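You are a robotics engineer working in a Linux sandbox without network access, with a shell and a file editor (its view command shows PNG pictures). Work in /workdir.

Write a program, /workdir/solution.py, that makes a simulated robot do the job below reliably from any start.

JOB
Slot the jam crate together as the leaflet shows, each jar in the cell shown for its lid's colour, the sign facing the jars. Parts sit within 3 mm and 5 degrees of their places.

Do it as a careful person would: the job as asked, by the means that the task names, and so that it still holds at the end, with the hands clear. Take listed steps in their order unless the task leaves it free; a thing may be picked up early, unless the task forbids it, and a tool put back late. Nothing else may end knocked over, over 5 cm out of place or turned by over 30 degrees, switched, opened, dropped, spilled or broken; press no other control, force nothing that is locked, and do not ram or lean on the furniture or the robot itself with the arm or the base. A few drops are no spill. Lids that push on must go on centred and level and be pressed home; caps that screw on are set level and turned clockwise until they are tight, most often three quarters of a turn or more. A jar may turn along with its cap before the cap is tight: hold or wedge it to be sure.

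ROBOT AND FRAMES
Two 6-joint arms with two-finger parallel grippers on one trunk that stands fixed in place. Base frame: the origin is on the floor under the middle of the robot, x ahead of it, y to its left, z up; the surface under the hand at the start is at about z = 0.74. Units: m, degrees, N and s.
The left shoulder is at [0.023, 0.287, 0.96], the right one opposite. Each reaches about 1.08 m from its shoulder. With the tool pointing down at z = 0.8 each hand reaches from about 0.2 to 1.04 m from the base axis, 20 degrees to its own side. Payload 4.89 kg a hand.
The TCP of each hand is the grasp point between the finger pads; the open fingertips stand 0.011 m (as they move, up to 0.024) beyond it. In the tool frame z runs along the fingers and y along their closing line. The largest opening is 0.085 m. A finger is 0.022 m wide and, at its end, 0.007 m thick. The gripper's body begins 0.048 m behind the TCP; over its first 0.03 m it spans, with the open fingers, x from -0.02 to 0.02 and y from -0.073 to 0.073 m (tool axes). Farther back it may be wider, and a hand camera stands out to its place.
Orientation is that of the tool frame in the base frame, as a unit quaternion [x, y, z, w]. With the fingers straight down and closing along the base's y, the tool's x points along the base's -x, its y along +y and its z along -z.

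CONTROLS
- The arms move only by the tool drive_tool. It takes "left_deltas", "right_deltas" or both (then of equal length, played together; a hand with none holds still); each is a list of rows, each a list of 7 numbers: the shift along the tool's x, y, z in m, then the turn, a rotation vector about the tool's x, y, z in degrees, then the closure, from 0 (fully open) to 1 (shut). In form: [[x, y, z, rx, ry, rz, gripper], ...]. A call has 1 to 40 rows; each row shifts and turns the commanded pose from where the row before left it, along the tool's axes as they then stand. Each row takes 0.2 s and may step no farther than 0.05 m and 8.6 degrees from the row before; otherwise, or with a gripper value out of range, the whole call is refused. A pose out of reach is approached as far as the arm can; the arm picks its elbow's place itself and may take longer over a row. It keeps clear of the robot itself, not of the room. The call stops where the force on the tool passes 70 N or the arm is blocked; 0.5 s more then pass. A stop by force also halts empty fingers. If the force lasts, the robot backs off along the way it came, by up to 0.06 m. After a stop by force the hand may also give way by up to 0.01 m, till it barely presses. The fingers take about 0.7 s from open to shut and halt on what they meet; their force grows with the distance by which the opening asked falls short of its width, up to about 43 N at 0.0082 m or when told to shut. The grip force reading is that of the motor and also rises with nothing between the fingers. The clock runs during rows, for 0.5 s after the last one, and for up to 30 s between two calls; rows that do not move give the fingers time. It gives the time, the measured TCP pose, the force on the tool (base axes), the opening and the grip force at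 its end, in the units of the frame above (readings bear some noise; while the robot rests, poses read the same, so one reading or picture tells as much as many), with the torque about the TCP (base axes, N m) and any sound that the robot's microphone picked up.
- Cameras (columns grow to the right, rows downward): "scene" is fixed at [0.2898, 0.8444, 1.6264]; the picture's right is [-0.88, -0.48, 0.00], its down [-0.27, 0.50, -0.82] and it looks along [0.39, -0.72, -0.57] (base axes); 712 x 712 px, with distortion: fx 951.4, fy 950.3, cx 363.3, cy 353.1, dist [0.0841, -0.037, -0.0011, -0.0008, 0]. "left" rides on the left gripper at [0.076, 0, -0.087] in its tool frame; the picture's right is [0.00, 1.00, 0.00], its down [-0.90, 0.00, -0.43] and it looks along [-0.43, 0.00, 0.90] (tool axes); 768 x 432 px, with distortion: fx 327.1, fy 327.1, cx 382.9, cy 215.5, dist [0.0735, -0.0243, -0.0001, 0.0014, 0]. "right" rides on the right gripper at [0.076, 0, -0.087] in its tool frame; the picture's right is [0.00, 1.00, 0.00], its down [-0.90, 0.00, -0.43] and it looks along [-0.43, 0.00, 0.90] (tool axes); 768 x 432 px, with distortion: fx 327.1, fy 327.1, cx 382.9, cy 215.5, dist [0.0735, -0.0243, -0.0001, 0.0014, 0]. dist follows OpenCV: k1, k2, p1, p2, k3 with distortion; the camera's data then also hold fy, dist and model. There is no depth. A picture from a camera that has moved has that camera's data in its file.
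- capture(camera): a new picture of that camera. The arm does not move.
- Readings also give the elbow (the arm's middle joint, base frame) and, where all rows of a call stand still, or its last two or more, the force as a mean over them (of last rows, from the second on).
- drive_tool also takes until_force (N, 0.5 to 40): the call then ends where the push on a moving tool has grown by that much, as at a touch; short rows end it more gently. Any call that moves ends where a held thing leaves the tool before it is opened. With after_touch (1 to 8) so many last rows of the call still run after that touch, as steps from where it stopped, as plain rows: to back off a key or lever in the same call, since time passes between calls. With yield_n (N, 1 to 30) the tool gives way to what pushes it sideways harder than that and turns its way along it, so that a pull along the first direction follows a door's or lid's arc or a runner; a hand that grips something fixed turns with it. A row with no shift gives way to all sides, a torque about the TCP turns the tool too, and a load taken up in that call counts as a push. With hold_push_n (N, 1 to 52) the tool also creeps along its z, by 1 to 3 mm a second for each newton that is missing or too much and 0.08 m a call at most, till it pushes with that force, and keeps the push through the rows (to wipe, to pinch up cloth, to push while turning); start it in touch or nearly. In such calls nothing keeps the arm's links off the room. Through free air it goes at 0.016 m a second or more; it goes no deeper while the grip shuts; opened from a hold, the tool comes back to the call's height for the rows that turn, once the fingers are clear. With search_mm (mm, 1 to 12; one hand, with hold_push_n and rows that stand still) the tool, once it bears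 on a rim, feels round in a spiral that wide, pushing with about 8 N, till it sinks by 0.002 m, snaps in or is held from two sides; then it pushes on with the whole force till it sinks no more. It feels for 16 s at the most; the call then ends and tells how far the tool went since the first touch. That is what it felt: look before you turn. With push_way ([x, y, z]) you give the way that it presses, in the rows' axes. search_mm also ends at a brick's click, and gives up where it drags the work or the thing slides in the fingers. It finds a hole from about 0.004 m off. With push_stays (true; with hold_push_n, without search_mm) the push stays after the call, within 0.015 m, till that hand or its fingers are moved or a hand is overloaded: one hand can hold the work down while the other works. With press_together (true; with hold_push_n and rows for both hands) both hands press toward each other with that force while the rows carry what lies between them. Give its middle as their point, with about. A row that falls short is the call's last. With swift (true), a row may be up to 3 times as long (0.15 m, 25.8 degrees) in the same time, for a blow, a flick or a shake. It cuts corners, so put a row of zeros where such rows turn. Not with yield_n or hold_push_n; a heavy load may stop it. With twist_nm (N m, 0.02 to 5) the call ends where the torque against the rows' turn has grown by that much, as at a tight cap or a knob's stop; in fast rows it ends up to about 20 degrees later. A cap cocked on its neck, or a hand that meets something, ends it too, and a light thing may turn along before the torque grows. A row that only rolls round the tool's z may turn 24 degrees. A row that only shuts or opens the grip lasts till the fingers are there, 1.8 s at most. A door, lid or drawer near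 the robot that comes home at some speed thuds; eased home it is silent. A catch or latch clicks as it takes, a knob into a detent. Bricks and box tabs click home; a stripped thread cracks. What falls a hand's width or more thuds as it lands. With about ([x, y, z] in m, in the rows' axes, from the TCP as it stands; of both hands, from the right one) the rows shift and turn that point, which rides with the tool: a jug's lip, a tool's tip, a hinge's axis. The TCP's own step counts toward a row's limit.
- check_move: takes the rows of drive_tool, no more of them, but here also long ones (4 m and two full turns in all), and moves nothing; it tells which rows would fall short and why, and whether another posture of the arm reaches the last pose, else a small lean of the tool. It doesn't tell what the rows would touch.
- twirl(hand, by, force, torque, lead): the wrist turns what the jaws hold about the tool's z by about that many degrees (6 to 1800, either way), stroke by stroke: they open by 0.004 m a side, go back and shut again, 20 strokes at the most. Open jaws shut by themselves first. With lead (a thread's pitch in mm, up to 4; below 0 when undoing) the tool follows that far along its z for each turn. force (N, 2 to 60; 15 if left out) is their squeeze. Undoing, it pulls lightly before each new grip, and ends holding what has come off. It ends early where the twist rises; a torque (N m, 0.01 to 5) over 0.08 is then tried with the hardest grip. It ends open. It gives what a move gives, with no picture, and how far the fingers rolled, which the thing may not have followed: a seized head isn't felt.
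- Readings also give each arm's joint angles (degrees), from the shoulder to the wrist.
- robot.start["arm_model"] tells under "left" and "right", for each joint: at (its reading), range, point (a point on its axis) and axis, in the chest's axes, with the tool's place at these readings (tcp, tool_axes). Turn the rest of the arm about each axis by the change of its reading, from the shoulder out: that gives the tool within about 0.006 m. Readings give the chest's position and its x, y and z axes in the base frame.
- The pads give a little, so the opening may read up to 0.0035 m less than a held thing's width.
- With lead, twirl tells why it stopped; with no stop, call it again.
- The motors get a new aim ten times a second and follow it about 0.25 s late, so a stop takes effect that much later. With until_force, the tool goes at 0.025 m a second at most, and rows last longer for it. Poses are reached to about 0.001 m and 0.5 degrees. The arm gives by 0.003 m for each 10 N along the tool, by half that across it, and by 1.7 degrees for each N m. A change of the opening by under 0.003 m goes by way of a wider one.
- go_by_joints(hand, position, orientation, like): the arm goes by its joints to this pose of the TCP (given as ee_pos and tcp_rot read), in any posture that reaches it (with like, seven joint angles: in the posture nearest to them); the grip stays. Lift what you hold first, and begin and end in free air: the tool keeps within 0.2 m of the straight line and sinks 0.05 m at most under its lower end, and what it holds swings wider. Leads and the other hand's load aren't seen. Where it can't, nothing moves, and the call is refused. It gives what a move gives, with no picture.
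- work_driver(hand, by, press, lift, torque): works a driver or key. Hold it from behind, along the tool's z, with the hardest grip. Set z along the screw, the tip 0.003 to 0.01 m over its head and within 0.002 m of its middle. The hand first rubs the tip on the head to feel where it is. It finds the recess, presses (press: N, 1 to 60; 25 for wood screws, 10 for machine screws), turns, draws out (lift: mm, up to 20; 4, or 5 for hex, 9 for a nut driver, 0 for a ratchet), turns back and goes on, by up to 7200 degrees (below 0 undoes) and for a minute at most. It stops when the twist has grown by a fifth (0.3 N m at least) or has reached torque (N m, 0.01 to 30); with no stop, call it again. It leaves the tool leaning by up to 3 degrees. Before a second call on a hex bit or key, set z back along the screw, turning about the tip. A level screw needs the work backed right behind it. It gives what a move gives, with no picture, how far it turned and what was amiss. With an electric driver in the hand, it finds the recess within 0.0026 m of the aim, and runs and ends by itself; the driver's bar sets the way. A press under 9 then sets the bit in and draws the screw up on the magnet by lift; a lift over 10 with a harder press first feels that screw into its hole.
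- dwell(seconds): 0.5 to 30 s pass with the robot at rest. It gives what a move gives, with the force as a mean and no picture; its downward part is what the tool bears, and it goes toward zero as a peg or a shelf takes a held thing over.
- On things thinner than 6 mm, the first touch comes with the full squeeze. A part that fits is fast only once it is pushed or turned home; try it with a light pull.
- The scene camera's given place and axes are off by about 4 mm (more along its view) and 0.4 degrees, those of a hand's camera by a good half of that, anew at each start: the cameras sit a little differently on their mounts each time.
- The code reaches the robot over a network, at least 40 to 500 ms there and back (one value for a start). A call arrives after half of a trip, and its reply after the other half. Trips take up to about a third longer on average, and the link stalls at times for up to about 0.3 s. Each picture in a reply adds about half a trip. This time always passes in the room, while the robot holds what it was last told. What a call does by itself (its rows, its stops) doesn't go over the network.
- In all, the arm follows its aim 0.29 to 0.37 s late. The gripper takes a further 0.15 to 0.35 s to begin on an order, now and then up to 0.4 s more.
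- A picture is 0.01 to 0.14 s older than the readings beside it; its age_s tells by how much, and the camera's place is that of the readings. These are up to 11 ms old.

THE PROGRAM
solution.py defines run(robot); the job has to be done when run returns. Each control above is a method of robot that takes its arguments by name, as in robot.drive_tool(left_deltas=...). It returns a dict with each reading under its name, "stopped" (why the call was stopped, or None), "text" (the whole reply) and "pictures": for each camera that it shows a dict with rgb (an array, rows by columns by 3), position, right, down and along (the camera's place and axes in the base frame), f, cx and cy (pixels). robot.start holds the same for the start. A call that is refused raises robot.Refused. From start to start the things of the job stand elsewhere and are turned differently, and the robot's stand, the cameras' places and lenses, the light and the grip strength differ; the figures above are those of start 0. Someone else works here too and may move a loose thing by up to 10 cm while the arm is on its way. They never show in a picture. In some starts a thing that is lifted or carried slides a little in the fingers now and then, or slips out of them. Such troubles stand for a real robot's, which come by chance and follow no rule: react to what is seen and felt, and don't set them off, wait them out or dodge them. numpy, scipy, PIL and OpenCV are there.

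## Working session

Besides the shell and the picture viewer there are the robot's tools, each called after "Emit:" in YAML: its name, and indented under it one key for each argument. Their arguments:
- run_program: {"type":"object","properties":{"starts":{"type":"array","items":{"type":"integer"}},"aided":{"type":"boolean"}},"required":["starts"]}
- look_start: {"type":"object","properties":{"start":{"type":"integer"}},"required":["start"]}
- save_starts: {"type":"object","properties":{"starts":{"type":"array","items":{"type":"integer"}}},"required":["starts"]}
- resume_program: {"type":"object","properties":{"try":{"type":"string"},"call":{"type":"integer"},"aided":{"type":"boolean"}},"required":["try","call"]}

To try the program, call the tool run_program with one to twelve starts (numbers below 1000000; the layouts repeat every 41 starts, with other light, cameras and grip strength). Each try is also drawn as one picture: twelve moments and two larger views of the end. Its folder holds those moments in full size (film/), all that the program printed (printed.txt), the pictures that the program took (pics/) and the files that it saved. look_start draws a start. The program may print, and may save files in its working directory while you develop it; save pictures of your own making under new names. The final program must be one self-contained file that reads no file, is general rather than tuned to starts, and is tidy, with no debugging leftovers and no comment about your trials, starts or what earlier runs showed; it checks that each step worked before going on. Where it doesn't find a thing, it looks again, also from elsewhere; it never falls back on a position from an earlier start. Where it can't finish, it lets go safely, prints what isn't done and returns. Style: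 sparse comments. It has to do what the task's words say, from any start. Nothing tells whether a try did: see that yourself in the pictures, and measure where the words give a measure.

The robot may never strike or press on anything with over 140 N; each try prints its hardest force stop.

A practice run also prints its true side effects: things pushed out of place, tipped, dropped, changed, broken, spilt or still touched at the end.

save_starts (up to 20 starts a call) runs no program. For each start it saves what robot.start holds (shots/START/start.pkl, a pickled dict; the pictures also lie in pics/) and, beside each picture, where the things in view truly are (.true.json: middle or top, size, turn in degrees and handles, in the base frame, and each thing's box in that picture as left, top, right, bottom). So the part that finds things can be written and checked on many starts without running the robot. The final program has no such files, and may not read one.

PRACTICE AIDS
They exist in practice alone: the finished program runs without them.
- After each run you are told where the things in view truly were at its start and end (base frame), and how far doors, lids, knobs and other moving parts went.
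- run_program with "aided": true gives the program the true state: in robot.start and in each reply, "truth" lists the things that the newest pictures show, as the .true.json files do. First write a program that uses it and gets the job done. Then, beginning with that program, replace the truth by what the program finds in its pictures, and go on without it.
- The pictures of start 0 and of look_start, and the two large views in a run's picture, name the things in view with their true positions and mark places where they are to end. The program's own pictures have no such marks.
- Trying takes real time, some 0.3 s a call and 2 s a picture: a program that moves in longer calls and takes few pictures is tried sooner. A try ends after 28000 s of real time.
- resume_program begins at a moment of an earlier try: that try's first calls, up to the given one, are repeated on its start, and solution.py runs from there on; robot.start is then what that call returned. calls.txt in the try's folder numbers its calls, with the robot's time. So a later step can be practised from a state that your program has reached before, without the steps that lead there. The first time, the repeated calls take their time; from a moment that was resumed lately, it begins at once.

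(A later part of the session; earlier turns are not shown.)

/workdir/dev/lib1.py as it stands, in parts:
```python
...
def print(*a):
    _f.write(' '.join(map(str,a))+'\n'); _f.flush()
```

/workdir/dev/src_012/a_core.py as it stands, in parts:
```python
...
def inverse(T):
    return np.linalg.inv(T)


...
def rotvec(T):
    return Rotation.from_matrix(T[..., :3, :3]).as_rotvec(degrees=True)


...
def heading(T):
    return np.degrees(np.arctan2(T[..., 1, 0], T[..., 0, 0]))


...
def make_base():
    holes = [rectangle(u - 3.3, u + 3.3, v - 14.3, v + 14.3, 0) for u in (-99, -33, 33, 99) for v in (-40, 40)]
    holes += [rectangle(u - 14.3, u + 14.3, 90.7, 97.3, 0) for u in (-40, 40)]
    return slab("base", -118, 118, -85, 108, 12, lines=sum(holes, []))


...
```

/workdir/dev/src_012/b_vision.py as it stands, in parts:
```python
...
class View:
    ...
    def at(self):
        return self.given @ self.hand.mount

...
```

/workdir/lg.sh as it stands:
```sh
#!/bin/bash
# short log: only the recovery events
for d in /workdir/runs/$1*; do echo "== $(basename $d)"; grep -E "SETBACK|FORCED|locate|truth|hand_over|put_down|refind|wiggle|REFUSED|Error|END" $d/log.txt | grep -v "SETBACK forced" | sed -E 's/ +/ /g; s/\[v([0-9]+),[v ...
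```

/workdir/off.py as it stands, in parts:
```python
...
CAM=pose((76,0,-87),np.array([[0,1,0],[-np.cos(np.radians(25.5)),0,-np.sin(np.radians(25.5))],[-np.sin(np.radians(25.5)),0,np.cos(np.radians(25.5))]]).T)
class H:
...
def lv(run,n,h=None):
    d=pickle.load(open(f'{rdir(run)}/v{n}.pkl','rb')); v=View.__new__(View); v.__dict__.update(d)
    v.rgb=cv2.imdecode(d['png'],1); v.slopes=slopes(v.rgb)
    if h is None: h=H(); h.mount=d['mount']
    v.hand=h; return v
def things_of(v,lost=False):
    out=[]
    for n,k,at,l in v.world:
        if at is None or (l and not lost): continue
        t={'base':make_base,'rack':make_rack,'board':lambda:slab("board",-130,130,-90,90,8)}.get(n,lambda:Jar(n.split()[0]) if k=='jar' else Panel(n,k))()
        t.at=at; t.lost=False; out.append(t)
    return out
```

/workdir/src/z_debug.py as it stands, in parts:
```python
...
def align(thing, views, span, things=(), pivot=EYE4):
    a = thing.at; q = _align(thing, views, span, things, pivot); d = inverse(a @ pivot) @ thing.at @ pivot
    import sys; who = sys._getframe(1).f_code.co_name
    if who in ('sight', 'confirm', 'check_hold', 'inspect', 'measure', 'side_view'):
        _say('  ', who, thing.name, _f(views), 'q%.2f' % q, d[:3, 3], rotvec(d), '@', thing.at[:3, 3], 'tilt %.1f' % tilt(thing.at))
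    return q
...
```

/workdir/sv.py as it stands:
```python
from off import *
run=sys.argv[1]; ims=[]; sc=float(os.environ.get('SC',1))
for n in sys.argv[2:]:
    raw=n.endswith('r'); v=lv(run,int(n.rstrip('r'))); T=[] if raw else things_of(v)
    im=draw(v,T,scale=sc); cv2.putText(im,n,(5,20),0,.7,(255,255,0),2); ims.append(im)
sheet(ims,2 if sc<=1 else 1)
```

Emit:
run_program:
  starts: [55,67,51,53,59,63,70,80]
  aided: false

```text
start 55: the program ran to its end; ended at 58 s after 22 calls; force stops 0; side effects: none; picture: runs/013_start55/film.png
truly, at the start (base frame, m): jam crate base middle [0.888, 0.149, 0.746], turned 175.0 degrees; crate end middle [0.724, 0.4, 0.773], turned -90.0 degrees; short divider middle [0.796, 0.4, 0.773], turned -90.0 degrees; short divider middle [0.832, 0.4, 0.773], turned -90.0 degrees; crate end middle [0.76, 0.4, 0.773], turned -90.0 degrees; crate side middle [0.868, 0.4, 0.768], turned -90.0 degrees; long divider middle [0.94, 0.4, 0.768], turned -90.0 degrees; crate side middle [0.904, 0.4, 0.768], turned -90.0 degrees; crate sign middle [0.976, 0.4, 0.817], turned -90.0 degrees; strawberry taster jar middle [0.908, -0.051, 0.784], turned -154.0 degrees; apricot taster jar middle [0.696, 0.076, 0.778], turned -124.0 degrees; lemon curd taster jar middle [0.78, -0.086, 0.786], turned -23.0 degrees; gooseberry taster jar middle [0.789, -0.348, 0.782], turned -29.0 degrees; bilberry taster jar middle [0.875, -0.201, 0.786], turned -63.0 degrees; damson taster jar middle [1.108, -0.296, 0.778], turned -64.0 degrees; crate panel stand middle [0.85, 0.4, 0.753], turned -90.0 degrees
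truly, at the end (base frame, m): jam crate base middle [0.888, 0.149, 0.746], turned 175.0 degrees; crate end middle [0.724, 0.4, 0.773], turned -90.0 degrees; short divider middle [0.796, 0.4, 0.773], turned -90.0 degrees; short divider middle [0.832, 0.4, 0.773], turned -90.0 degrees; crate end middle [0.76, 0.4, 0.773], turned -90.0 degrees; crate side middle [0.868, 0.4, 0.768], turned -90.0 degrees; long divider middle [0.94, 0.4, 0.768], turned -90.0 degrees; crate side middle [0.904, 0.4, 0.768], turned -90.0 degrees; crate sign middle [0.976, 0.4, 0.817], turned -90.0 degrees; strawberry taster jar middle [0.908, -0.051, 0.784], turned -154.0 degrees; apricot taster jar middle [0.696, 0.076, 0.778], turned -124.0 degrees; lemon curd taster jar middle [0.78, -0.086, 0.786], turned -23.0 degrees; gooseberry taster jar middle [0.789, -0.348, 0.782], turned -29.0 degrees; bilberry taster jar middle [0.875, -0.201, 0.786], turned -63.0 degrees; damson taster jar middle [1.108, -0.296, 0.778], turned -64.0 degrees
Stopped: the rack is not where it was.
Not in place: end, end, short divider, short divider, side, side, long divider, sign, red jar, orange jar, yellow jar, green jar, blue jar, purple jar
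t 57.5 pics 10 setbacks 1

start 67: the program ran to its end; ended at 730 s after 358 calls; force stops 0; side effects: none; picture: runs/013_start67/film.png
truly, at the start (base frame, m): jam crate base middle [0.878, 0.072, 0.746], turned 81.0 degrees; crate end middle [0.724, 0.35, 0.773], turned -90.0 degrees; short divider middle [0.796, 0.35, 0.773], turned -90.0 degrees; short divider middle [0.832, 0.35, 0.773], turned -90.0 degrees; crate end middle [0.76, 0.35, 0.773], turned -90.0 degrees; crate side middle [0.868, 0.35, 0.768], turned -90.0 degrees; long divider middle [0.94, 0.35, 0.768], turned -90.0 degrees; crate side middle [0.904, 0.35, 0.768], turned -90.0 degrees; crate sign middle [0.976, 0.35, 0.817], turned -90.0 degrees; strawberry taster jar middle [1.033, -0.256, 0.778], turned 1.0 degrees; apricot taster jar middle [0.819, -0.209, 0.786], turned -85.0 degrees; lemon curd taster jar middle [0.684, -0.404, 0.778], turned 111.0 degrees; gooseberry taster jar middle [0.897, -0.314, 0.786], turned -2.0 degrees; bilberry taster jar middle [0.693, -0.249, 0.778], turned -128.0 degrees; damson taster jar middle [1.048, -0.367, 0.778], turned -13.0 degrees; taster jar board middle [0.855, -0.24, 0.744], turned -90.0 degrees
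truly, at the end (base frame, m): jam crate base middle [0.829, 0.052, 0.746], turned 82.0 degrees; crate end middle [0.854, 0.148, 0.766], turned 172.0 degrees; short divider middle [0.836, 0.018, 0.766], turned 172.0 degrees; short divider middle [0.845, 0.083, 0.766], turned 172.0 degrees; crate end middle [0.827, -0.048, 0.766], turned 172.0 degrees; crate side middle [0.906, 0.041, 0.772], turned -98.0 degrees; long divider middle [0.84, 0.051, 0.772], turned -98.0 degrees; crate side middle [0.775, 0.06, 0.772], turned -98.0 degrees; crate sign middle [0.747, 0.063, 0.81], turned 82.0 degrees; strawberry taster jar middle [0.866, -0.019, 0.79], turned 9.0 degrees; apricot taster jar middle [0.872, 0.045, 0.79], turned -153.0 degrees; lemon curd taster jar middle [0.881, 0.111, 0.79], turned 163.0 degrees; gooseberry taster jar middle [0.8, -0.011, 0.79], turned 20.0 degrees; bilberry taster jar middle [0.808, 0.055, 0.79], turned -105.0 degrees; damson taster jar middle [0.816, 0.12, 0.79], turned 10.0 degrees
The crate is assembled and filled, and its sign is up.
t 730.2 pics 114 setbacks 0

start 51: the program ran to its end; ended at 1147 s after 480 calls; force stops 0; side effects: none; picture: runs/013_start51/film.png
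truly, at the start (base frame, m): jam crate base middle [0.847, 0.003, 0.746], turned -90.0 degrees; crate end middle [0.667, 0.316, 0.773], turned -99.0 degrees; short divider middle [0.738, 0.305, 0.773], turned -99.0 degrees; short divider middle [0.774, 0.299, 0.773], turned -99.0 degrees; crate end middle [0.703, 0.31, 0.773], turned -99.0 degrees; crate side middle [0.809, 0.293, 0.768], turned -99.0 degrees; long divider middle [0.88, 0.282, 0.768], turned -99.0 degrees; crate side middle [0.845, 0.288, 0.768], turned -99.0 degrees; crate sign middle [0.916, 0.276, 0.817], turned -99.0 degrees; strawberry taster jar middle [0.636, -0.167, 0.778], turned -147.0 degrees; apricot taster jar middle [0.919, -0.49, 0.778], turned 8.0 degrees; lemon curd taster jar middle [0.778, -0.482, 0.778], turned -24.0 degrees; gooseberry taster jar middle [0.66, -0.291, 0.778], turned 175.0 degrees; bilberry taster jar middle [0.652, -0.063, 0.778], turned 24.0 degrees; damson taster jar middle [0.922, -0.196, 0.782], turned 29.0 degrees; taster jar board middle [0.805, -0.29, 0.744], turned -90.0 degrees
truly, at the end (base frame, m): jam crate base middle [0.81, 0.003, 0.746], turned -90.0 degrees; crate end middle [0.798, 0.102, 0.766], turned -179.0 degrees; short divider middle [0.799, -0.03, 0.766], turned -179.0 degrees; short divider middle [0.798, 0.036, 0.766], turned -179.0 degrees; crate end middle [0.8, -0.096, 0.766], turned -179.0 degrees; crate side middle [0.733, 0.002, 0.772], turned -90.0 degrees; long divider middle [0.799, 0.003, 0.772], turned -89.0 degrees; crate side middle [0.865, 0.003, 0.772], turned 91.0 degrees; crate sign middle [0.893, 0.003, 0.81], turned -89.0 degrees; strawberry taster jar middle [0.765, 0.069, 0.79], turned -132.0 degrees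; apricot taster jar middle [0.766, 0.003, 0.79], turned 33.0 degrees; lemon curd taster jar middle [0.767, -0.065, 0.79], turned 6.0 degrees; gooseberry taster jar middle [0.832, 0.069, 0.79], turned -155.0 degrees; bilberry taster jar middle [0.832, 0.005, 0.79], turned 25.0 degrees; damson taster jar middle [0.832, -0.063, 0.79], turned 44.0 degrees; orange t-shirt middle [0.72, 0.561, 0.751], its own corners (two of the hem, then the upper outer ends) [[0.84, 0.585, 0.753], [0.838, 0.52, 0.749], [0.752, 0.491, 0.749], [0.753, 0.634, 0.751]], the middle of its top edge [0.845, 0.564, 0.748], 27% lying open
Stopped: some parts do not stay in place.
Not in place: purple jar
t 1147.2 pics 161 setbacks 0

start 53: the program ran to its end; ended at 779 s after 360 calls; force stops 0; side effects: none; picture: runs/013_start53/film.png
truly, at the start (base frame, m): jam crate base middle [0.744, -0.078, 0.746], turned -151.0 degrees; crate end middle [0.674, 0.2, 0.773], turned -90.0 degrees; short divider middle [0.746, 0.2, 0.773], turned -90.0 degrees; short divider middle [0.782, 0.2, 0.773], turned -90.0 degrees; crate end middle [0.71, 0.2, 0.773], turned -90.0 degrees; crate side middle [0.818, 0.2, 0.768], turned -90.0 degrees; long divider middle [0.89, 0.2, 0.768], turned -90.0 degrees; crate side middle [0.854, 0.2, 0.768], turned -90.0 degrees; crate sign middle [0.926, 0.2, 0.817], turned -90.0 degrees; strawberry taster jar middle [1.023, -0.416, 0.778], turned 72.0 degrees; apricot taster jar middle [0.687, -0.386, 0.782], turned -62.0 degrees; lemon curd taster jar middle [0.663, -0.474, 0.778], turned 0.0 degrees; gooseberry taster jar middle [0.786, -0.445, 0.786], turned -30.0 degrees; bilberry taster jar middle [0.823, -0.599, 0.778], turned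 16.0 degrees; damson taster jar middle [0.936, -0.317, 0.778], turned -178.0 degrees; crate panel stand middle [0.8, 0.2, 0.753], turned -90.0 degrees
truly, at the end (base frame, m): jam crate base middle [0.743, -0.079, 0.746], turned -150.0 degrees; crate end middle [0.652, -0.117, 0.766], turned -60.0 degrees; short divider middle [0.767, -0.052, 0.766], turned -60.0 degrees; short divider middle [0.709, -0.085, 0.766], turned -60.0 degrees; crate end middle [0.824, -0.02, 0.766], turned -60.0 degrees; crate side middle [0.706, -0.011, 0.772], turned -150.0 degrees; long divider middle [0.738, -0.068, 0.772], turned -150.0 degrees; crate side middle [0.771, -0.126, 0.772], turned -151.0 degrees; crate sign middle [0.784, -0.15, 0.81], turned -150.0 degrees; strawberry taster jar middle [0.779, -0.006, 0.79], turned 100.0 degrees; apricot taster jar middle [0.722, -0.039, 0.79], turned -47.0 degrees; lemon curd taster jar middle [0.666, -0.073, 0.79], turned 14.0 degrees; gooseberry taster jar middle [0.812, -0.065, 0.79], turned -1.0 degrees; bilberry taster jar middle [0.754, -0.096, 0.79], turned 60.0 degrees; damson taster jar middle [0.696, -0.129, 0.79], turned -164.0 degrees; orange t-shirt middle [0.721, 0.461, 0.751], its own corners (two of the hem, then the upper outer ends) [[0.84, 0.485, 0.753], [0.838, 0.419, 0.749], [0.752, 0.391, 0.749], [0.753, 0.534, 0.751]], the middle of its top edge [0.846, 0.464, 0.748], 27% lying open
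The crate is assembled and filled, and its sign is up.
t 778.8 pics 114 setbacks 0

start 59: the program ran to its end; ended at 4630 s after 1876 calls; force stops 0; side effects: none; picture: runs/013_start59/film.png
truly, at the start (base frame, m): jam crate base middle [0.834, -0.078, 0.746], turned -91.0 degrees; crate end middle [0.674, 0.199, 0.773], turned -93.0 degrees; short divider middle [0.745, 0.195, 0.773], turned -93.0 degrees; short divider middle [0.781, 0.193, 0.773], turned -93.0 degrees; crate end middle [0.709, 0.197, 0.773], turned -93.0 degrees; crate side middle [0.817, 0.191, 0.768], turned -93.0 degrees; long divider middle [0.889, 0.187, 0.768], turned -93.0 degrees; crate side middle [0.853, 0.189, 0.768], turned -93.0 degrees; crate sign middle [0.925, 0.185, 0.817], turned -93.0 degrees; strawberry taster jar middle [0.884, -0.568, 0.778], turned 69.0 degrees; apricot taster jar middle [0.975, -0.35, 0.778], turned 13.0 degrees; lemon curd taster jar middle [0.781, -0.459, 0.786], turned -96.0 degrees; gooseberry taster jar middle [0.685, -0.474, 0.778], turned 105.0 degrees; bilberry taster jar middle [0.863, -0.417, 0.786], turned -63.0 degrees; damson taster jar middle [0.635, -0.199, 0.778], turned 51.0 degrees; crate panel stand middle [0.799, 0.192, 0.753], turned -93.0 degrees
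truly, at the end (base frame, m): jam crate base middle [0.767, -0.079, 0.746], turned -90.0 degrees; crate end middle [0.755, 0.02, 0.766], turned 1.0 degrees; short divider middle [0.756, -0.112, 0.766], turned 1.0 degrees; short divider middle [0.755, -0.046, 0.766], turned 1.0 degrees; crate end middle [0.756, -0.178, 0.766], turned 1.0 degrees; crate side middle [0.69, -0.079, 0.772], turned -90.0 degrees; long divider middle [0.756, -0.079, 0.772], turned -90.0 degrees; crate side middle [0.821, -0.078, 0.772], turned -90.0 degrees; crate sign middle [0.674, 0.198, 0.817], turned -93.0 degrees; strawberry taster jar middle [0.722, -0.013, 0.79], turned 114.0 degrees; apricot taster jar middle [0.724, -0.08, 0.79], turned 27.0 degrees; lemon curd taster jar middle [0.723, -0.145, 0.79], turned -65.0 degrees; gooseberry taster jar middle [0.789, -0.012, 0.79], turned 136.0 degrees; bilberry taster jar middle [0.789, -0.078, 0.79], turned -32.0 degrees; damson taster jar middle [0.79, -0.144, 0.79], turned 51.0 degrees; orange t-shirt middle [0.72, 0.461, 0.751], its own corners (two of the hem, then the upper outer ends) [[0.84, 0.485, 0.753], [0.838, 0.42, 0.749], [0.752, 0.391, 0.749], [0.753, 0.534, 0.751]], the middle of its top edge [0.845, 0.464, 0.748], 27% lying open
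Stopped: the yellow jar could not be put in place: the yellow jar was not found.
Not in place: sign, yellow jar
t 4630.2 pics 688 setbacks 15

start 63: the program ran to its end; ended at 1142 s after 479 calls; force stops 0; side effects: none; picture: runs/013_start63/film.png
truly, at the start (base frame, m): jam crate base middle [0.751, 0.013, 0.746], turned -32.0 degrees; crate end middle [0.674, 0.3, 0.773], turned -90.0 degrees; short divider middle [0.746, 0.3, 0.773], turned -90.0 degrees; short divider middle [0.782, 0.3, 0.773], turned -90.0 degrees; crate end middle [0.71, 0.3, 0.773], turned -90.0 degrees; crate side middle [0.818, 0.3, 0.768], turned -90.0 degrees; long divider middle [0.89, 0.3, 0.768], turned -90.0 degrees; crate side middle [0.854, 0.3, 0.768], turned -90.0 degrees; crate sign middle [0.926, 0.3, 0.817], turned -90.0 degrees; strawberry taster jar middle [0.805, -0.316, 0.786], turned -47.0 degrees; apricot taster jar middle [1.026, -0.287, 0.778], turned -23.0 degrees; lemon curd taster jar middle [0.745, -0.181, 0.786], turned 173.0 degrees; gooseberry taster jar middle [0.639, -0.275, 0.778], turned 49.0 degrees; bilberry taster jar middle [0.77, -0.434, 0.783], turned 173.0 degrees; damson taster jar middle [0.681, -0.448, 0.778], turned -44.0 degrees; taster jar board middle [0.805, -0.29, 0.744], turned -90.0 degrees
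truly, at the end (base frame, m): jam crate base middle [0.752, 0.014, 0.746], turned -32.0 degrees; crate end middle [0.663, 0.057, 0.766], turned -122.0 degrees; short divider middle [0.774, -0.013, 0.766], turned -122.0 degrees; short divider middle [0.718, 0.022, 0.766], turned -122.0 degrees; crate end middle [0.83, -0.048, 0.766], turned -122.0 degrees; crate side middle [0.711, -0.052, 0.772], turned 148.0 degrees; long divider middle [0.747, 0.004, 0.772], turned 148.0 degrees; crate side middle [0.782, 0.06, 0.772], turned 148.0 degrees; crate sign middle [0.796, 0.084, 0.81], turned -32.0 degrees; strawberry taster jar middle [0.674, 0.012, 0.79], turned -19.0 degrees; apricot taster jar middle [0.729, -0.023, 0.79], turned -11.0 degrees; lemon curd taster jar middle [0.785, -0.058, 0.79], turned -175.0 degrees; gooseberry taster jar middle [0.709, 0.068, 0.79], turned 76.0 degrees; bilberry taster jar middle [0.764, 0.032, 0.79], turned -143.0 degrees; damson taster jar middle [0.82, -0.003, 0.79], turned -16.0 degrees; orange t-shirt middle [0.72, 0.561, 0.751], its own corners (two of the hem, then the upper outer ends) [[0.84, 0.585, 0.753], [0.838, 0.52, 0.749], [0.752, 0.491, 0.749], [0.753, 0.634, 0.751]], the middle of its top edge [0.845, 0.564, 0.748], 27% lying open
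The crate is assembled and filled, and its sign is up.
t 1141.8 pics 156 setbacks 1

start 70: the program ran to its end; ended at 1669 s after 652 calls; force stops 0; side effects: none; picture: runs/013_start70/film.png
truly, at the start (base frame, m): jam crate base middle [0.683, 0.075, 0.746], turned 84.0 degrees; crate end middle [0.674, 0.378, 0.773], turned -93.0 degrees; short divider middle [0.746, 0.374, 0.773], turned -93.0 degrees; short divider middle [0.782, 0.372, 0.773], turned -93.0 degrees; crate end middle [0.71, 0.376, 0.773], turned -93.0 degrees; crate side middle [0.818, 0.37, 0.768], turned -93.0 degrees; long divider middle [0.889, 0.367, 0.768], turned -93.0 degrees; crate side middle [0.853, 0.369, 0.768], turned -93.0 degrees; crate sign middle [0.925, 0.365, 0.817], turned -93.0 degrees; strawberry taster jar middle [0.682, -0.145, 0.778], turned 106.0 degrees; apricot taster jar middle [0.874, 0.149, 0.778], turned 124.0 degrees; lemon curd taster jar middle [0.633, -0.354, 0.778], turned -63.0 degrees; gooseberry taster jar middle [0.968, -0.433, 0.778], turned -46.0 degrees; bilberry taster jar middle [0.735, -0.38, 0.783], turned 111.0 degrees; damson taster jar middle [0.935, 0.049, 0.778], turned 173.0 degrees; taster jar board middle [0.798, -0.236, 0.744], turned -93.0 degrees
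truly, at the end (base frame, m): jam crate base middle [0.685, 0.073, 0.746], turned 84.0 degrees; crate end middle [0.707, 0.17, 0.766], turned 174.0 degrees; short divider middle [0.694, 0.039, 0.766], turned 174.0 degrees; short divider middle [0.7, 0.105, 0.766], turned 174.0 degrees; crate end middle [0.687, -0.027, 0.766], turned 174.0 degrees; crate side middle [0.763, 0.065, 0.772], turned -96.0 degrees; long divider middle [0.697, 0.072, 0.772], turned -96.0 degrees; crate side middle [0.632, 0.078, 0.772], turned -96.0 degrees; crate sign middle [0.673, 0.382, 0.817], turned -93.0 degrees; strawberry taster jar middle [0.682, -0.145, 0.778], turned 106.0 degrees; apricot taster jar middle [0.874, 0.149, 0.778], turned 124.0 degrees; lemon curd taster jar middle [0.737, 0.136, 0.79], turned -24.0 degrees; gooseberry taster jar middle [0.657, 0.01, 0.79], turned -7.0 degrees; bilberry taster jar middle [0.666, 0.074, 0.79], turned 150.0 degrees; damson taster jar middle [0.671, 0.141, 0.79], turned -179.0 degrees; orange t-shirt middle [0.721, 0.611, 0.751], its own corners (two of the hem, then the upper outer ends) [[0.84, 0.635, 0.753], [0.838, 0.569, 0.749], [0.752, 0.541, 0.749], [0.753, 0.684, 0.751]], the middle of its top edge [0.846, 0.614, 0.748], 27% lying open
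Stopped: the orange jar could not be put in place: the orange jar is not where it was.
Not in place: sign, red jar, orange jar
t 1668.6 pics 224 setbacks 17

start 80: the program ran to its end; ended at 728 s after 375 calls; force stops 0; side effects: none; picture: runs/013_start80/film.png
truly, at the start (base frame, m): jam crate base middle [0.881, -0.094, 0.746], turned -84.0 degrees; crate end middle [0.724, 0.2, 0.773], turned -90.0 degrees; short divider middle [0.796, 0.2, 0.773], turned -90.0 degrees; short divider middle [0.832, 0.2, 0.773], turned -90.0 degrees; crate end middle [0.76, 0.2, 0.773], turned -90.0 degrees; crate side middle [0.868, 0.2, 0.768], turned -90.0 degrees; long divider middle [0.94, 0.2, 0.768], turned -90.0 degrees; crate side middle [0.904, 0.2, 0.768], turned -90.0 degrees; crate sign middle [0.976, 0.2, 0.817], turned -90.0 degrees; strawberry taster jar middle [0.981, -0.48, 0.786], turned 26.0 degrees; apricot taster jar middle [0.678, -0.263, 0.778], turned -172.0 degrees; lemon curd taster jar middle [0.988, -0.296, 0.783], turned 34.0 degrees; gooseberry taster jar middle [0.684, -0.407, 0.778], turned 13.0 degrees; bilberry taster jar middle [0.716, -0.183, 0.778], turned -88.0 degrees; damson taster jar middle [0.836, -0.291, 0.786], turned 169.0 degrees; taster jar board middle [0.889, -0.396, 0.744], turned -85.0 degrees
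truly, at the end (base frame, m): jam crate base middle [0.785, -0.073, 0.746], turned -84.0 degrees; crate end middle [0.763, 0.024, 0.766], turned 7.0 degrees; short divider middle [0.777, -0.107, 0.766], turned 7.0 degrees; short divider middle [0.77, -0.041, 0.766], turned 7.0 degrees; crate end middle [0.784, -0.172, 0.766], turned 7.0 degrees; crate side middle [0.708, -0.081, 0.772], turned -84.0 degrees; long divider middle [0.774, -0.074, 0.772], turned -84.0 degrees; crate side middle [0.839, -0.066, 0.772], turned -84.0 degrees; crate sign middle [0.867, -0.064, 0.81], turned -83.0 degrees; strawberry taster jar middle [0.734, -0.012, 0.79], turned 48.0 degrees; apricot taster jar middle [0.741, -0.077, 0.79], turned -151.0 degrees; lemon curd taster jar middle [0.748, -0.144, 0.79], turned 39.0 degrees; gooseberry taster jar middle [0.8, -0.005, 0.79], turned 49.0 degrees; bilberry taster jar middle [0.807, -0.071, 0.79], turned -81.0 degrees; damson taster jar middle [0.813, -0.134, 0.79], turned 176.0 degrees; orange t-shirt middle [0.771, 0.461, 0.751], its own corners (two of the hem, then the upper outer ends) [[0.89, 0.485, 0.753], [0.888, 0.419, 0.749], [0.802, 0.391, 0.749], [0.803, 0.534, 0.751]], the middle of its top edge [0.896, 0.464, 0.748], 27% lying open
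The crate is assembled and filled, and its sign is up.
t 728.2 pics 118 setbacks 0
```

```bash
cd /workdir; cat runs/013_start55/log.txt | cut -c1-200; ./lg.sh 013 22
```

```text
   0    0.0 survey
   5   16.7  tune left hand
  15   38.3   calib False [-0.2 -0.3 -1.1] [0.04, 0.37, -0.36] [891.5 156.9 752. ] 175.56 [34, 21, 33, 31, 21]
  19   47.8   calib True [ 0.6 -1.5 -1.6] [-0.16, 0.12, -0.0] [891.5 157.4 752. ] 175.07 [36, 20, 32, 25, 15, 35, 36]
  19   47.8     sight rack [v0,v1] q0.41 [-1.5  0.   0. ] [ 0.   0.  -0.1] @ [851.7 401.1 748. ] tilt 0.0
  21   51.8     sight rack [v9] q0.33 [ 0.9 -1.   0. ] [ 0.  0. -0.] @ [850.7 400.3 748. ] tilt 0.0
  21   51.8     sight rack [v9] q0.33 [ 0.8 -1.1  0. ] [0.  0.  0.1] @ [850.6 400.3 748. ] tilt 0.0
  21   51.8  SETBACK the rack is not where it was
  22   57.5 END cpu 11 pics 10
== 013_start51
 1  389 870.1 locate purple jar v121.. False
 1  401 899.1 locate purple jar v126.. False
 1  414 939.4 locate purple jar v131.. True q0.67 [832.4 -63.6 790.5] tilt 0.7 pitch 0.7 head 15
 1  440 1017.0 locate purple jar v141.. False
 1  452 1045.8 locate purple jar v146.. False
 1  465 1086.3 locate purple jar v151.. True q0.66 [832.5 -63.4 790.2] tilt 1.0 pitch 0.9 head 15
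 1  480 1147.2 END cpu 101 pics 161
== 013_start53
 1  360 778.8 END cpu 58 pics 114
== 013_start55
 1  21 51.8 SETBACK the rack is not where it was
 1  22 57.5 END cpu 11 pics 10
== 013_start59
 1  337 685.6 SETBACK the yellow jar is not where it was
 1  350 708.8 locate yellow jar v107.. False
 1  362 736.9 locate yellow jar v112.. False
 1  376 783.0 locate yellow jar v117.. False
 1  389 816.7 locate yellow jar v122.. False
 1  405 863.8 locate yellow jar v127.. False
 1  418 898.1 locate yellow jar v132.. False
 1  430 925.4 locate yellow jar v137.. False
 1  443 953.2 locate yellow jar v142.. False
 1  455 979.7 locate yellow jar v147.. False
 1  455 979.7 SETBACK the yellow jar was not found
 1  469 1013.6 locate yellow jar v152.. False
 1  481 1041.8 locate yellow jar v157.. False
 1  495 1088.0 locate yellow jar v162.. False
 1  508 1121.8 locate yellow jar v167.. False
 1  524 1168.9 locate yellow jar v172.. False
 1  537 1203.0 locate yellow jar v177.. False
 1  549 1230.3 locate yellow jar v182.. False
 1  562 1258.0 locate yellow jar v187.. False
 1  574 1284.5 locate yellow jar v192.. False
 1  574 1284.5 SETBACK the yellow jar was not found
 1  588 1318.4 locate yellow jar v197.. False
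== 013_start63
 1  79 202.8 wiggle left hand [ 0.8 -0.5 0. ]
 1  289 671.9 SETBACK the purple jar is not where it was
 1  302 701.7 locate purple jar v94.. True q0.70 [ 645.8 -401.3 777.7] tilt 0.3 pitch -0.1 head 0
 1  345 808.9 locate orange jar v107.. False
 1  357 832.3 locate orange jar v112.. False
 1  371 873.4 locate orange jar v117.. False
 1  383 896.5 locate orange jar v122.. False
 1  396 942.6 locate orange jar v127.. True q0.61 [1026.4 -288. 778.5] tilt 0.6 pitch 0.4 head -0
 1  479 1141.8 END cpu 101 pics 156
== 013_start67
 1  358 730.2 END cpu 59 pics 114
== 013_start70
 1  93 201.2 wiggle left hand [-0.1 -1. 0. ]
 2  211 416.0 wiggle left hand [ 1. -0.1 0. ]
 1  242 458.0 SETBACK the side does not go in
 1  249 475.2 wiggle left hand [ 1. -0.1 0. ]
 1  309 620.7 SETBACK the purple jar is not where it was
 1  324 663.2 locate purple jar v110.. True q0.69 [857.7 59.5 776.9] tilt 0.1 pitch -0.1 head 0
 1  391 812.7 SETBACK the orange jar is not where it was
 1  404 847.2 locate orange jar v133.. True q0.69 [874.6 150.2 777.7] tilt 0.2 pitch 0.0 head -0
 1  411 877.6 SETBACK the orange jar is not where it was
 1  424 912.0 locate orange jar v140.. True q0.68 [874.6 150.2 777.6] tilt 0.3 pitch -0.0 head -0
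 1  431 943.0 SETBACK the orange jar is not where it was
 1  444 977.8 locate orange jar v147.. True q0.69 [874.6 150.2 777.8] tilt 0.4 pitch -0.0 head 0
 1  451 1009.0 SETBACK the orange jar is not where it was
 1  464 1043.5 locate orange jar v154.. True q0.69 [874.6 150.1 778.1] tilt 0.4 pitch -0.1 head 0
 1  471 1074.3 SETBACK the orange jar is not where it was
 1  484 1108.8 locate orange jar v161.. True q0.68 [874.6 150.2 777.4] tilt 0.2 pitch -0.0 head 0
 1  491 1139.4 SETBACK the orange jar is not where it was
 1  504 1173.9 locate orange jar v168.. True q0.69 [874.6 150.3 777.8] tilt 0.2 pitch -0.0 head 0
 1  511 1204.4 SETBACK the orange jar is not where it was
 1  524 1238.9 locate orange jar v175.. True q0.68 [874.5 150.3 777.7] tilt 0.3 pitch -0.0 head 0
 1  531 1269.8 SETBACK the orange jar is not where it was
 1  544 1304.3 locate orange jar v182.. True q0.69 [874.6 150.2 777.9] tilt 0.3 pitch -0.0 head 0
== 013_start80
 1  375 728.2 END cpu 61 pics 118
```

```bash
cd /workdir; python sv.py 013_start55 0 2r 6 9 9r 4r
```

```text
(no output)
```

View /workdir/view/a.png

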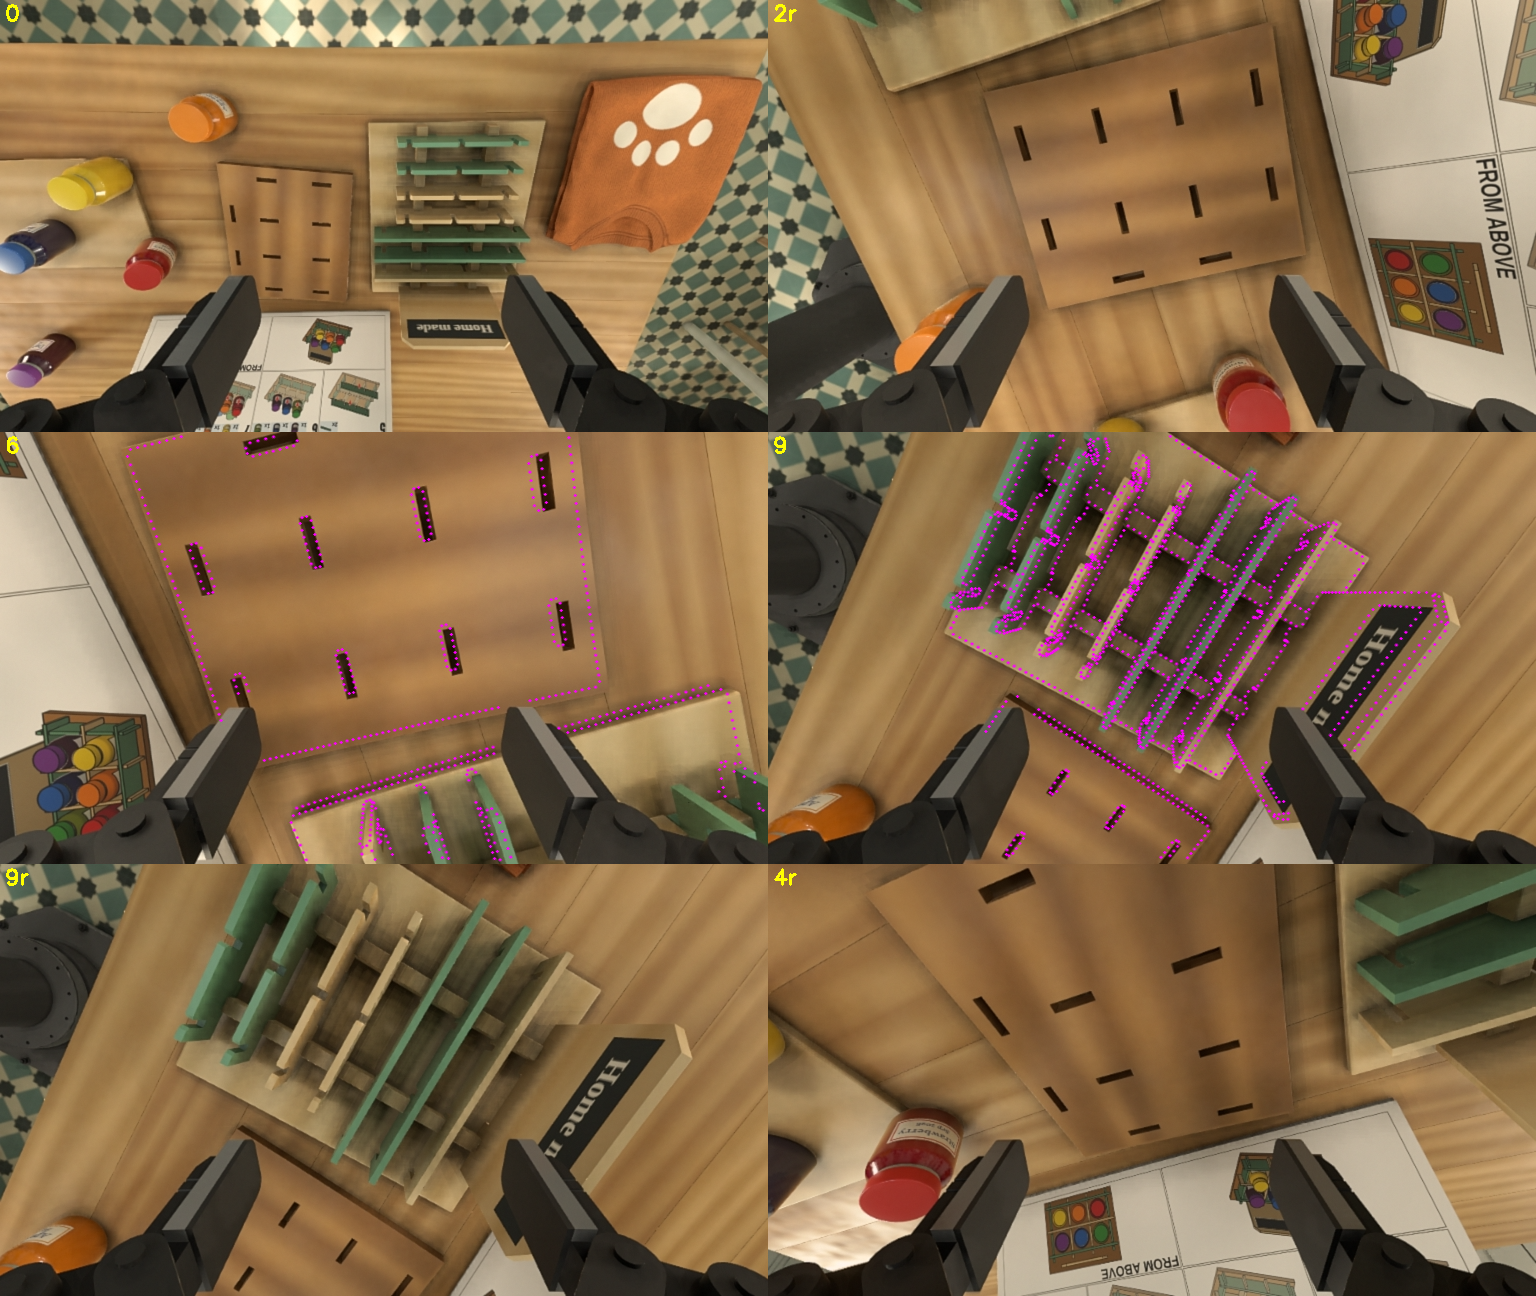

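```bash
cd /workdir; cat > t15.py <<'E'
from off import *
for run in ['013_start55','013_start51','013_start59','013_start70','013_start67','013_start53','013_start63','013_start80']:
    v=lv(run,6); T=inverse(v.hands[0][0])@v.given
    print(run,T[:3,3],rotvec(inverse(CAM)@T),v.focal,v.centre,v.lens,v.rgb.shape)
    os.system(f'grep calib runs/{run}/log.txt')
E
python t15.py; ls runs/013_start55/pics | head; cat runs/013_start55/pics/*left.json | head -60
```

```text
  15   38.3   calib False [-0.2 -0.3 -1.1] [0.04, 0.37, -0.36] [891.5 156.9 752. ] 175.56 [34, 21, 33, 31, 21]
  19   47.8   calib True [ 0.6 -1.5 -1.6] [-0.16, 0.12, -0.0] [891.5 157.4 752. ] 175.07 [36, 20, 32, 25, 15, 35, 36]
  15   41.6   calib True [-2.7 -0.4  2.1] [0.05, -0.1, -0.08] [835.2   2.9 752. ] -90.41 [76, 73, 68, 74, 79]
  40  112.7   calib True [ 3.4 -3.1  5.2] [-0.16, 0.4, 0.0] [836.    2.9 752. ] -90.24 [75, 74, 65, 73, 77]
  15   38.8   calib True [-1.7  0.1  2.8] [0.23, 0.22, -0.29] [821.7 -77.9 752. ] -90.4 [78, 75, 70, 68, 79]
  34   82.7   calib True [-1.3  0.4  1.9] [0.12, 0.03, -0.3] [823.  -77.9 752. ] -90.52 [82, 73, 73, 78, 78]
  15   38.0   calib True [3.5 1.  4.8] [0.12, -0.11, 0.16] [694.5  74.5 752. ] 83.75 [86, 68, 78, 76, 76]
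  34   83.1   calib True [ 1.7 -0.3  4.2] [0.06, 0.07, -0.21] [694.2  73.1 752. ] 83.88 [83, 75, 75, 75, 77]
  15   37.4   calib True [-1.7  1.9 -0.7] [-0.04, 0.26, -0.25] [890.3  70.  752. ] 81.5 [84, 71, 70, 71, 79]
  34   81.6   calib True [ 0.7  0.4 -4.3] [-0.28, 0.01, 0.02] [889.4  70.6 752. ] 81.39 [74, 67, 73, 68, 74]
  15   38.1   calib True [-2.5  2.2 -0.7] [-0.3, 0.03, -0.03] [737.8 -68.1 752. ] -150.76 [83, 70, 70, 72, 75]
  34   83.7   calib True [ 3.3 -0.3 -0.6] [-0.05, 0.01, 0.26] [738.4 -69.2 752. ] -151.07 [78, 73, 69, 72, 66]
  15   41.2   calib True [-1.6 -0.8  0.1] [-0.01, -0.22, 0.08] [745.1   3.8 752. ] -32.16 [81, 70, 71, 74, 73]
  40  112.1   calib True [1.  0.  0.4] [-0.27, -0.02, 0.02] [744.8   2.8 752. ] -32.39 [74, 66, 69, 72, 67]
  15   37.9   calib True [-0.9 -1.8  3. ] [-0.17, -0.0, 0.15] [869.8 -95.1 752. ] -84.42 [74, 70, 74, 73, 74]
  34   82.7   calib True [-0.9 -1.2 -0.8] [-0.08, 0.26, -0.12] [870.7 -95.  752. ] -84.2 [77, 72, 79, 62, 73]
013_start55 [ 76.02   0.53 -87.27] [-0.1  -0.08 -0.07] [327.1 327.1] [382.9 215.5] [ 0.07 -0.02 -0.    0.    0.  ] (432, 768, 3)
013_start51 [ 75.72  -0.11 -87.18] [0.06 0.18 0.05] [327.1 327.1] [382.9 215.5] [ 0.07 -0.02 -0.    0.    0.  ] (432, 768, 3)
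013_start59 [ 76.08   0.2  -87.33] [-0.1  -0.03 -0.03] [327.1 327.1] [382.9 215.5] [ 0.07 -0.02 -0.    0.    0.  ] (432, 768, 3)
013_start70 [ 75.22   0.33 -87.3 ] [-0.07 -0.    0.03] [327.1 327.1] [382.9 215.5] [ 0.07 -0.02 -0.    0.    0.  ] (432, 768, 3)
013_start67 [ 75.97  -0.56 -86.94] [-0.12 -0.07  0.02] [327.1 327.1] [382.9 215.5] [ 0.07 -0.02 -0.    0.    0.  ] (432, 768, 3)
013_start53 [ 75.8    0.48 -87.38] [ 0.02 -0.01 -0.01] [327.1 327.1] [382.9 215.5] [ 0.07 -0.02 -0.    0.    0.  ] (432, 768, 3)
013_start63 [ 75.27   0.15 -87.14] [-0.02  0.12  0.12] [327.1 327.1] [382.9 215.5] [ 0.07 -0.02 -0.    0.    0.  ] (432, 768, 3)
013_start80 [ 75.77   0.23 -87.08] [ 0.03 -0.08 -0.04] [327.1 327.1] [382.9 215.5] [ 0.07 -0.02 -0.    0.    0.  ] (432, 768, 3)
000_left.json
000_left.png
000_right.json
000_right.png
000_scene.json
000_scene.png
004_left.json
004_left.png
007_left.json
007_left.png
{"position": [0.5674, 0.4227, 1.0719], "right": [0.0006, 1.0, 0.0001], "down": [0.9023, -0.0006, 0.4312], "along": [0.4312, -0.0002, -0.9023], "f": 327.1, "cx": 382.9, "cy": 215.5, "fy": 327.1, "dist": [0.0735, -0.0243, -0.0001, 0.0014, 0], "model": "radial", "age_s": 0.04}{"position": [0.6255, 0.2996, 1.2162], "right": [0.0004, 1.0, 0.0004], "down": [0.9025, -0.0005, 0.4307], "along": [0.4307, 0.0002, -0.9025], "f": 327.1, "cx": 382.9, "cy": 215.5, "fy": 327.1, "dist": [0.0735, -0.0243, -0.0001, 0.0014, 0], "model": "radial", "age_s": 0.048}{"position": [0.6445, 0.0507, 1.2178], "right": [0.0002, 1.0, 0.0008], "down": [0.9023, -0.0005, 0.4311], "along": [0.4311, 0.0006, -0.9023], "f": 327.1, "cx": 382.9, "cy": 215.5, "fy": 327.1, "dist": [0.0735, -0.0243, -0.0001, 0.0014, 0], "model": "radial", "age_s": 0.021}{"position": [0.8899, 0.1617, 1.0416], "right": [0.9524, -0.305, 0.0022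], "down": [-0.3013, -0.9395, 0.1633], "along": [-0.0477, -0.1562, -0.9866], "f": 327.1, "cx": 382.9, "cy": 215.5, "fy": 327.1, "dist": [0.0735, -0.0243, -0.0001, 0.0014, 0], "model": "radial", "age_s": 0.036}{"position": [0.9013, 0.278, 0.9372], "right": [0.9946, -0.1032, 0.0031], "down": [-0.0792, -0.7437, 0.6638], "along": [-0.0663, -0.6605, -0.748], "f": 327.1, "cx": 382.9, "cy": 215.5, "fy": 327.1, "dist": [0.0735, -0.0243, -0.0001, 0.0014, 0], "model": "radial", "age_s": 0.02}{"position": [0.7764, 0.2098, 0.9448], "right": [0.4082, 0.9129, 0.0026], "down": [0.6802, -0.306, 0.6662], "along": [0.6089, -0.2702, -0.7459], "f": 327.1, "cx": 382.9, "cy": 215.5, "fy": 327.1, "dist": [0.0735, -0.0243, -0.0001, 0.0014, 0], "model": "radial", "age_s": 0.037}{"position": [0.8436, 0.0791, 0.9522], "right": [-0.8672, 0.4979, -0.0051], "down": [0.4118, 0.7229, 0.5549], "along": [0.28, 0.4791, -0.832], "f": 327.1, "cx": 382.9, "cy": 215.5, "fy": 327.1, "dist": [0.0735, -0.0243, -0.0001, 0.0014, 0], "model": "radial", "age_s": 0.03}{"position": [0.8879, 0.1565, 0.9531], "right": [-0.9497, 0.3132, -0.0033], "down": [0.3082, 0.9364, 0.1676], "along": [0.0556, 0.1582, -0.9858], "f": 327.1, "cx": 382.9, "cy": 215.5, "fy": 327.1, "dist": [0.0735, -0.0243, -0.0001, 0.0014, 0], "model": "radial", "age_s": 0.028}{"position": [0.8335, 0.1881, 1.0035], "right": [-0.4231, 0.8822, -0.2071], "down": [0.8342, 0.4684, 0.2909], "along": [0.3536, -0.0497, -0.9341], "f": 327.1, "cx": 382.9, "cy": 215.5, "fy": 327.1, "dist": [0.0735, -0.0243, -0.0001, 0.0014, 0], "model": "radial", "age_s": 0.034}{"position": [0.8084, 0.1949, 0.9954], "right": [0.8479, 0.4865, 0.2106], "down": [0.371, -0.8283, 0.4199], "along": [0.3787, -0.2779, -0.8828], "f": 327.1, "cx": 382.9, "cy": 215.5, "fy": 327.1, "dist": [0.0735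, -0.0243, -0.0001, 0.0014, 0], "model": "radial", "age_s": 0.05}{"position": [0.847, 0.4029, 1.0489], "right": [0.8656, 0.5007, 0.0013], "down": [0.4934, -0.8535, 0.1679], "along": [0.0852, -0.1447, -0.9858], "f": 327.1, "cx": 382.9, "cy": 215.5, "fy": 327.1, "dist": [0.0735, -0.0243, -0.0001, 0.0014, 0], "model": "radial", "age_s": 0.034}
```

```bash
cd /workdir; cat > t15.py <<'E'
from off import *
h=H(); V=[lv('013_start55',n,h) for n in range(2,9)]
b=make_base(); at0=things_of(V[0])[0].at; print(at0[:3,3],heading(at0))
for v in V:
    b.at=at0; q=align(b,[v],(8,8,14,0,0,2)); print(round(q,2),b.at[:3,3],heading(b.at))
E
python t15.py
```

```text
[890.26 158.65 752.  ] 175.2115409818172
0.91 [887.5  159.95 757.99] 175.07306816736056
0.77 [887.61 162.82 757.39] 175.1002847099272
0.83 [885.62 160.45 757.53] 175.06685746116958
0.83 [888.33 158.   757.92] 175.09701468585286
0.83 [889.25 160.41 758.23] 175.09381120126707
0.85 [888.33 160.46 758.25] 175.0951641793778
0.86 [886.01 160.07 757.87] 175.07225457501772
```

```bash
cd /workdir; for s in 59:325:338 70:385:392 51:375:415 63:30:42; do IFS=: read a b c <<<"$s"; echo "== $a"; awk -v b=$b -v c=$c '$1>=b && $1<=c' runs/013_start$a/log.txt | cut -c1-190; done
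```

```text
== 59
 325  663.0      confirm yellow jar [v103] q0.63 [-0.3 -0.3  0.1] [-0.   0.2  0. ] @ [ 782.7 -458.9  823. ] tilt 0.7
 327  667.0      drive right 9 {'until_force': 6} [ 782.9 -459.1  829.6] F [0.3, 0.8, 0.2] w 0.0616 
 328  667.0      confirm yellow jar [v104] q0.65 [-0.3 -0.2  1.1] [ 0.4 -0.4  0. ] @ [ 782.4 -459.1  824. ] tilt 0.3
 329  669.6  lift right hand 8
 330  671.0      drive right 3 {'until_force': 8} [ 782.7 -459.1  841.2] F [1.7, 0.3, -2.4] w 0.0431 
 330  671.0  place right hand base <[ 66. -33.  76.] [  0.   0. 120.]>
 332  676.0      sight base [v105] q0.60 [-0.3 -0.5  0. ] [ 0.  0. -0.] @ [756.3 -78.7 752. ] tilt 0.0
 332  676.0      check_hold yellow jar [v105] q0.58 [0.1 0.  0.6] [-0.   0.3 -0. ] @ [ 725.  -146.1  882.8] tilt 0.2
 332  676.0      check_hold yellow jar [v105] q0.58 [0.1 0.  0.6] [-0.   0.3 -0. ] @ [ 725.  -146.   882.8] tilt 0.2
 334  682.4      drive right 20 {'until_force': 3} [ 724.3 -145.1  833.9] F [0.8, 0.2, -1.7] w 0.0431 stopped in row 20 (right hand): the force on the tool changed by as mu
 334  682.4  release right hand base <[ 724.1 -145.1  828. ] [ 0.   0.  30.7]>
 337  685.6      sight base [v106] q0.64 [0.2 0.1 0. ] [ 0.  0. -0.] @ [756.4 -78.9 752. ] tilt 0.0
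 337  685.6      confirm yellow jar [v106] q0.63 [-0.2  0.2  0.3] [0.  0.1 0. ] @ [ 724.  -145.2  828.3] tilt 0.1
 337  685.6   SETBACK the yellow jar is not where it was
 337  685.6  search yellow jar
== 70
 387  806.7      confirm orange jar [v131] q0.63 [-0.8 -0.2 -0.4] [ 0.1 -0.6  0. ] @ [873.6 148.8 816. ] tilt 0.9
 389  810.6      drive right 9 {'until_force': 6} [864.  143.6 821.2] F [-0.3, 0.9, 0.0] w 0.062 
 390  810.6      confirm orange jar [v132] q0.59 [-0.7 -0.4  0.5] [ 0.1 -0.4 -0. ] @ [872.9 148.3 816.5] tilt 1.4
 391  812.7   SETBACK the orange jar is not where it was
 391  812.7  search orange jar
== 51
 377  841.8     sight base [v116,v117,v118,v119,v120] q0.65 [0.1 0.2 0. ] [0. 0. 0.] @ [797.8   2.7 752. ] tilt 0.0
 377  841.8     confirm green jar [v116,v117,v118,v119,v120] q0.63 [ 0.   0.4 -0.2] [-0.6 -0.6 -0. ] @ [831.2  69.  827.3] tilt 0.3
 377  841.8     confirm blue jar [v116,v117,v118,v119,v120] q0.68 [-0.1  0.1 -0.9] [ 0.4 -0.5  0. ] @ [830.6   4.2 827.6] tilt 0.4
 377  841.8     confirm purple jar [v116,v117,v118,v119,v120] q0.62 [ 0.3  0.1 -0.8] [ 0.3 -1.1 -0. ] @ [831.4 -63.5 827.2] tilt 0.5
 377  841.8     confirm red jar [v116,v117,v118,v119,v120] q0.67 [ 0.5  0.2 -1.1] [-0.1 -0.9 -0. ] @ [764.1  69.1 827.6] tilt 0.1
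 377  841.8     confirm orange jar [v116,v117,v118,v119,v120] q0.71 [ 0.3 -0.  -1. ] [-0.1 -0.3 -0. ] @ [765.    2.4 827.6] tilt 0.4
 377  841.8     confirm yellow jar [v116,v117,v118,v119,v120] q0.68 [ 0.2  0.1 -0.7] [-0.6 -0.2 -0. ] @ [766.4 -64.7 827.7] tilt 0.2
 377  841.8     confirm sign [v116,v117,v118,v119,v120] q0.78 [ 0.4  0.1 -0.6] [-0.  -0.1 -0.1] @ [891.9   3.1 878.4] tilt 0.1
 377  841.8 bring purple jar base A(24, 4, 4)
 377  841.8  search purple jar
 389  870.1      sight base [v121,v122,v123,v124,v125] q0.65 [-0. -0.  0.] [0. 0. 0.] @ [797.8   2.7 752. ] tilt 0.0
 389  870.1      locate purple jar [v121,v122,v123,v124,v125] False
 401  899.1      sight base [v126,v127,v128,v129,v130] q0.64 [-0.1  0.   0. ] [0. 0. 0.] @ [797.8   2.9 752. ] tilt 0.0
 401  899.1      locate purple jar [v126,v127,v128,v129,v130] False
 414  939.4      locate purple jar [v131,v132,v133,v134,v135] True q0.67 [832.4 -63.6 790.5] tilt 0.7 pitch 0.7 head 15
 414  939.4 inspect [purple jar]
== 63
  40  112.1   calib True [1.  0.  0.4] [-0.27, -0.02, 0.02] [744.8   2.8 752. ] -32.39 [74, 66, 69, 72, 67]
  40  112.1 bring end base A(2, 4, 4)
  40  112.1  grasp left hand end <[  0.   0. -11.] [180.   0.   0.]> 6.00
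```

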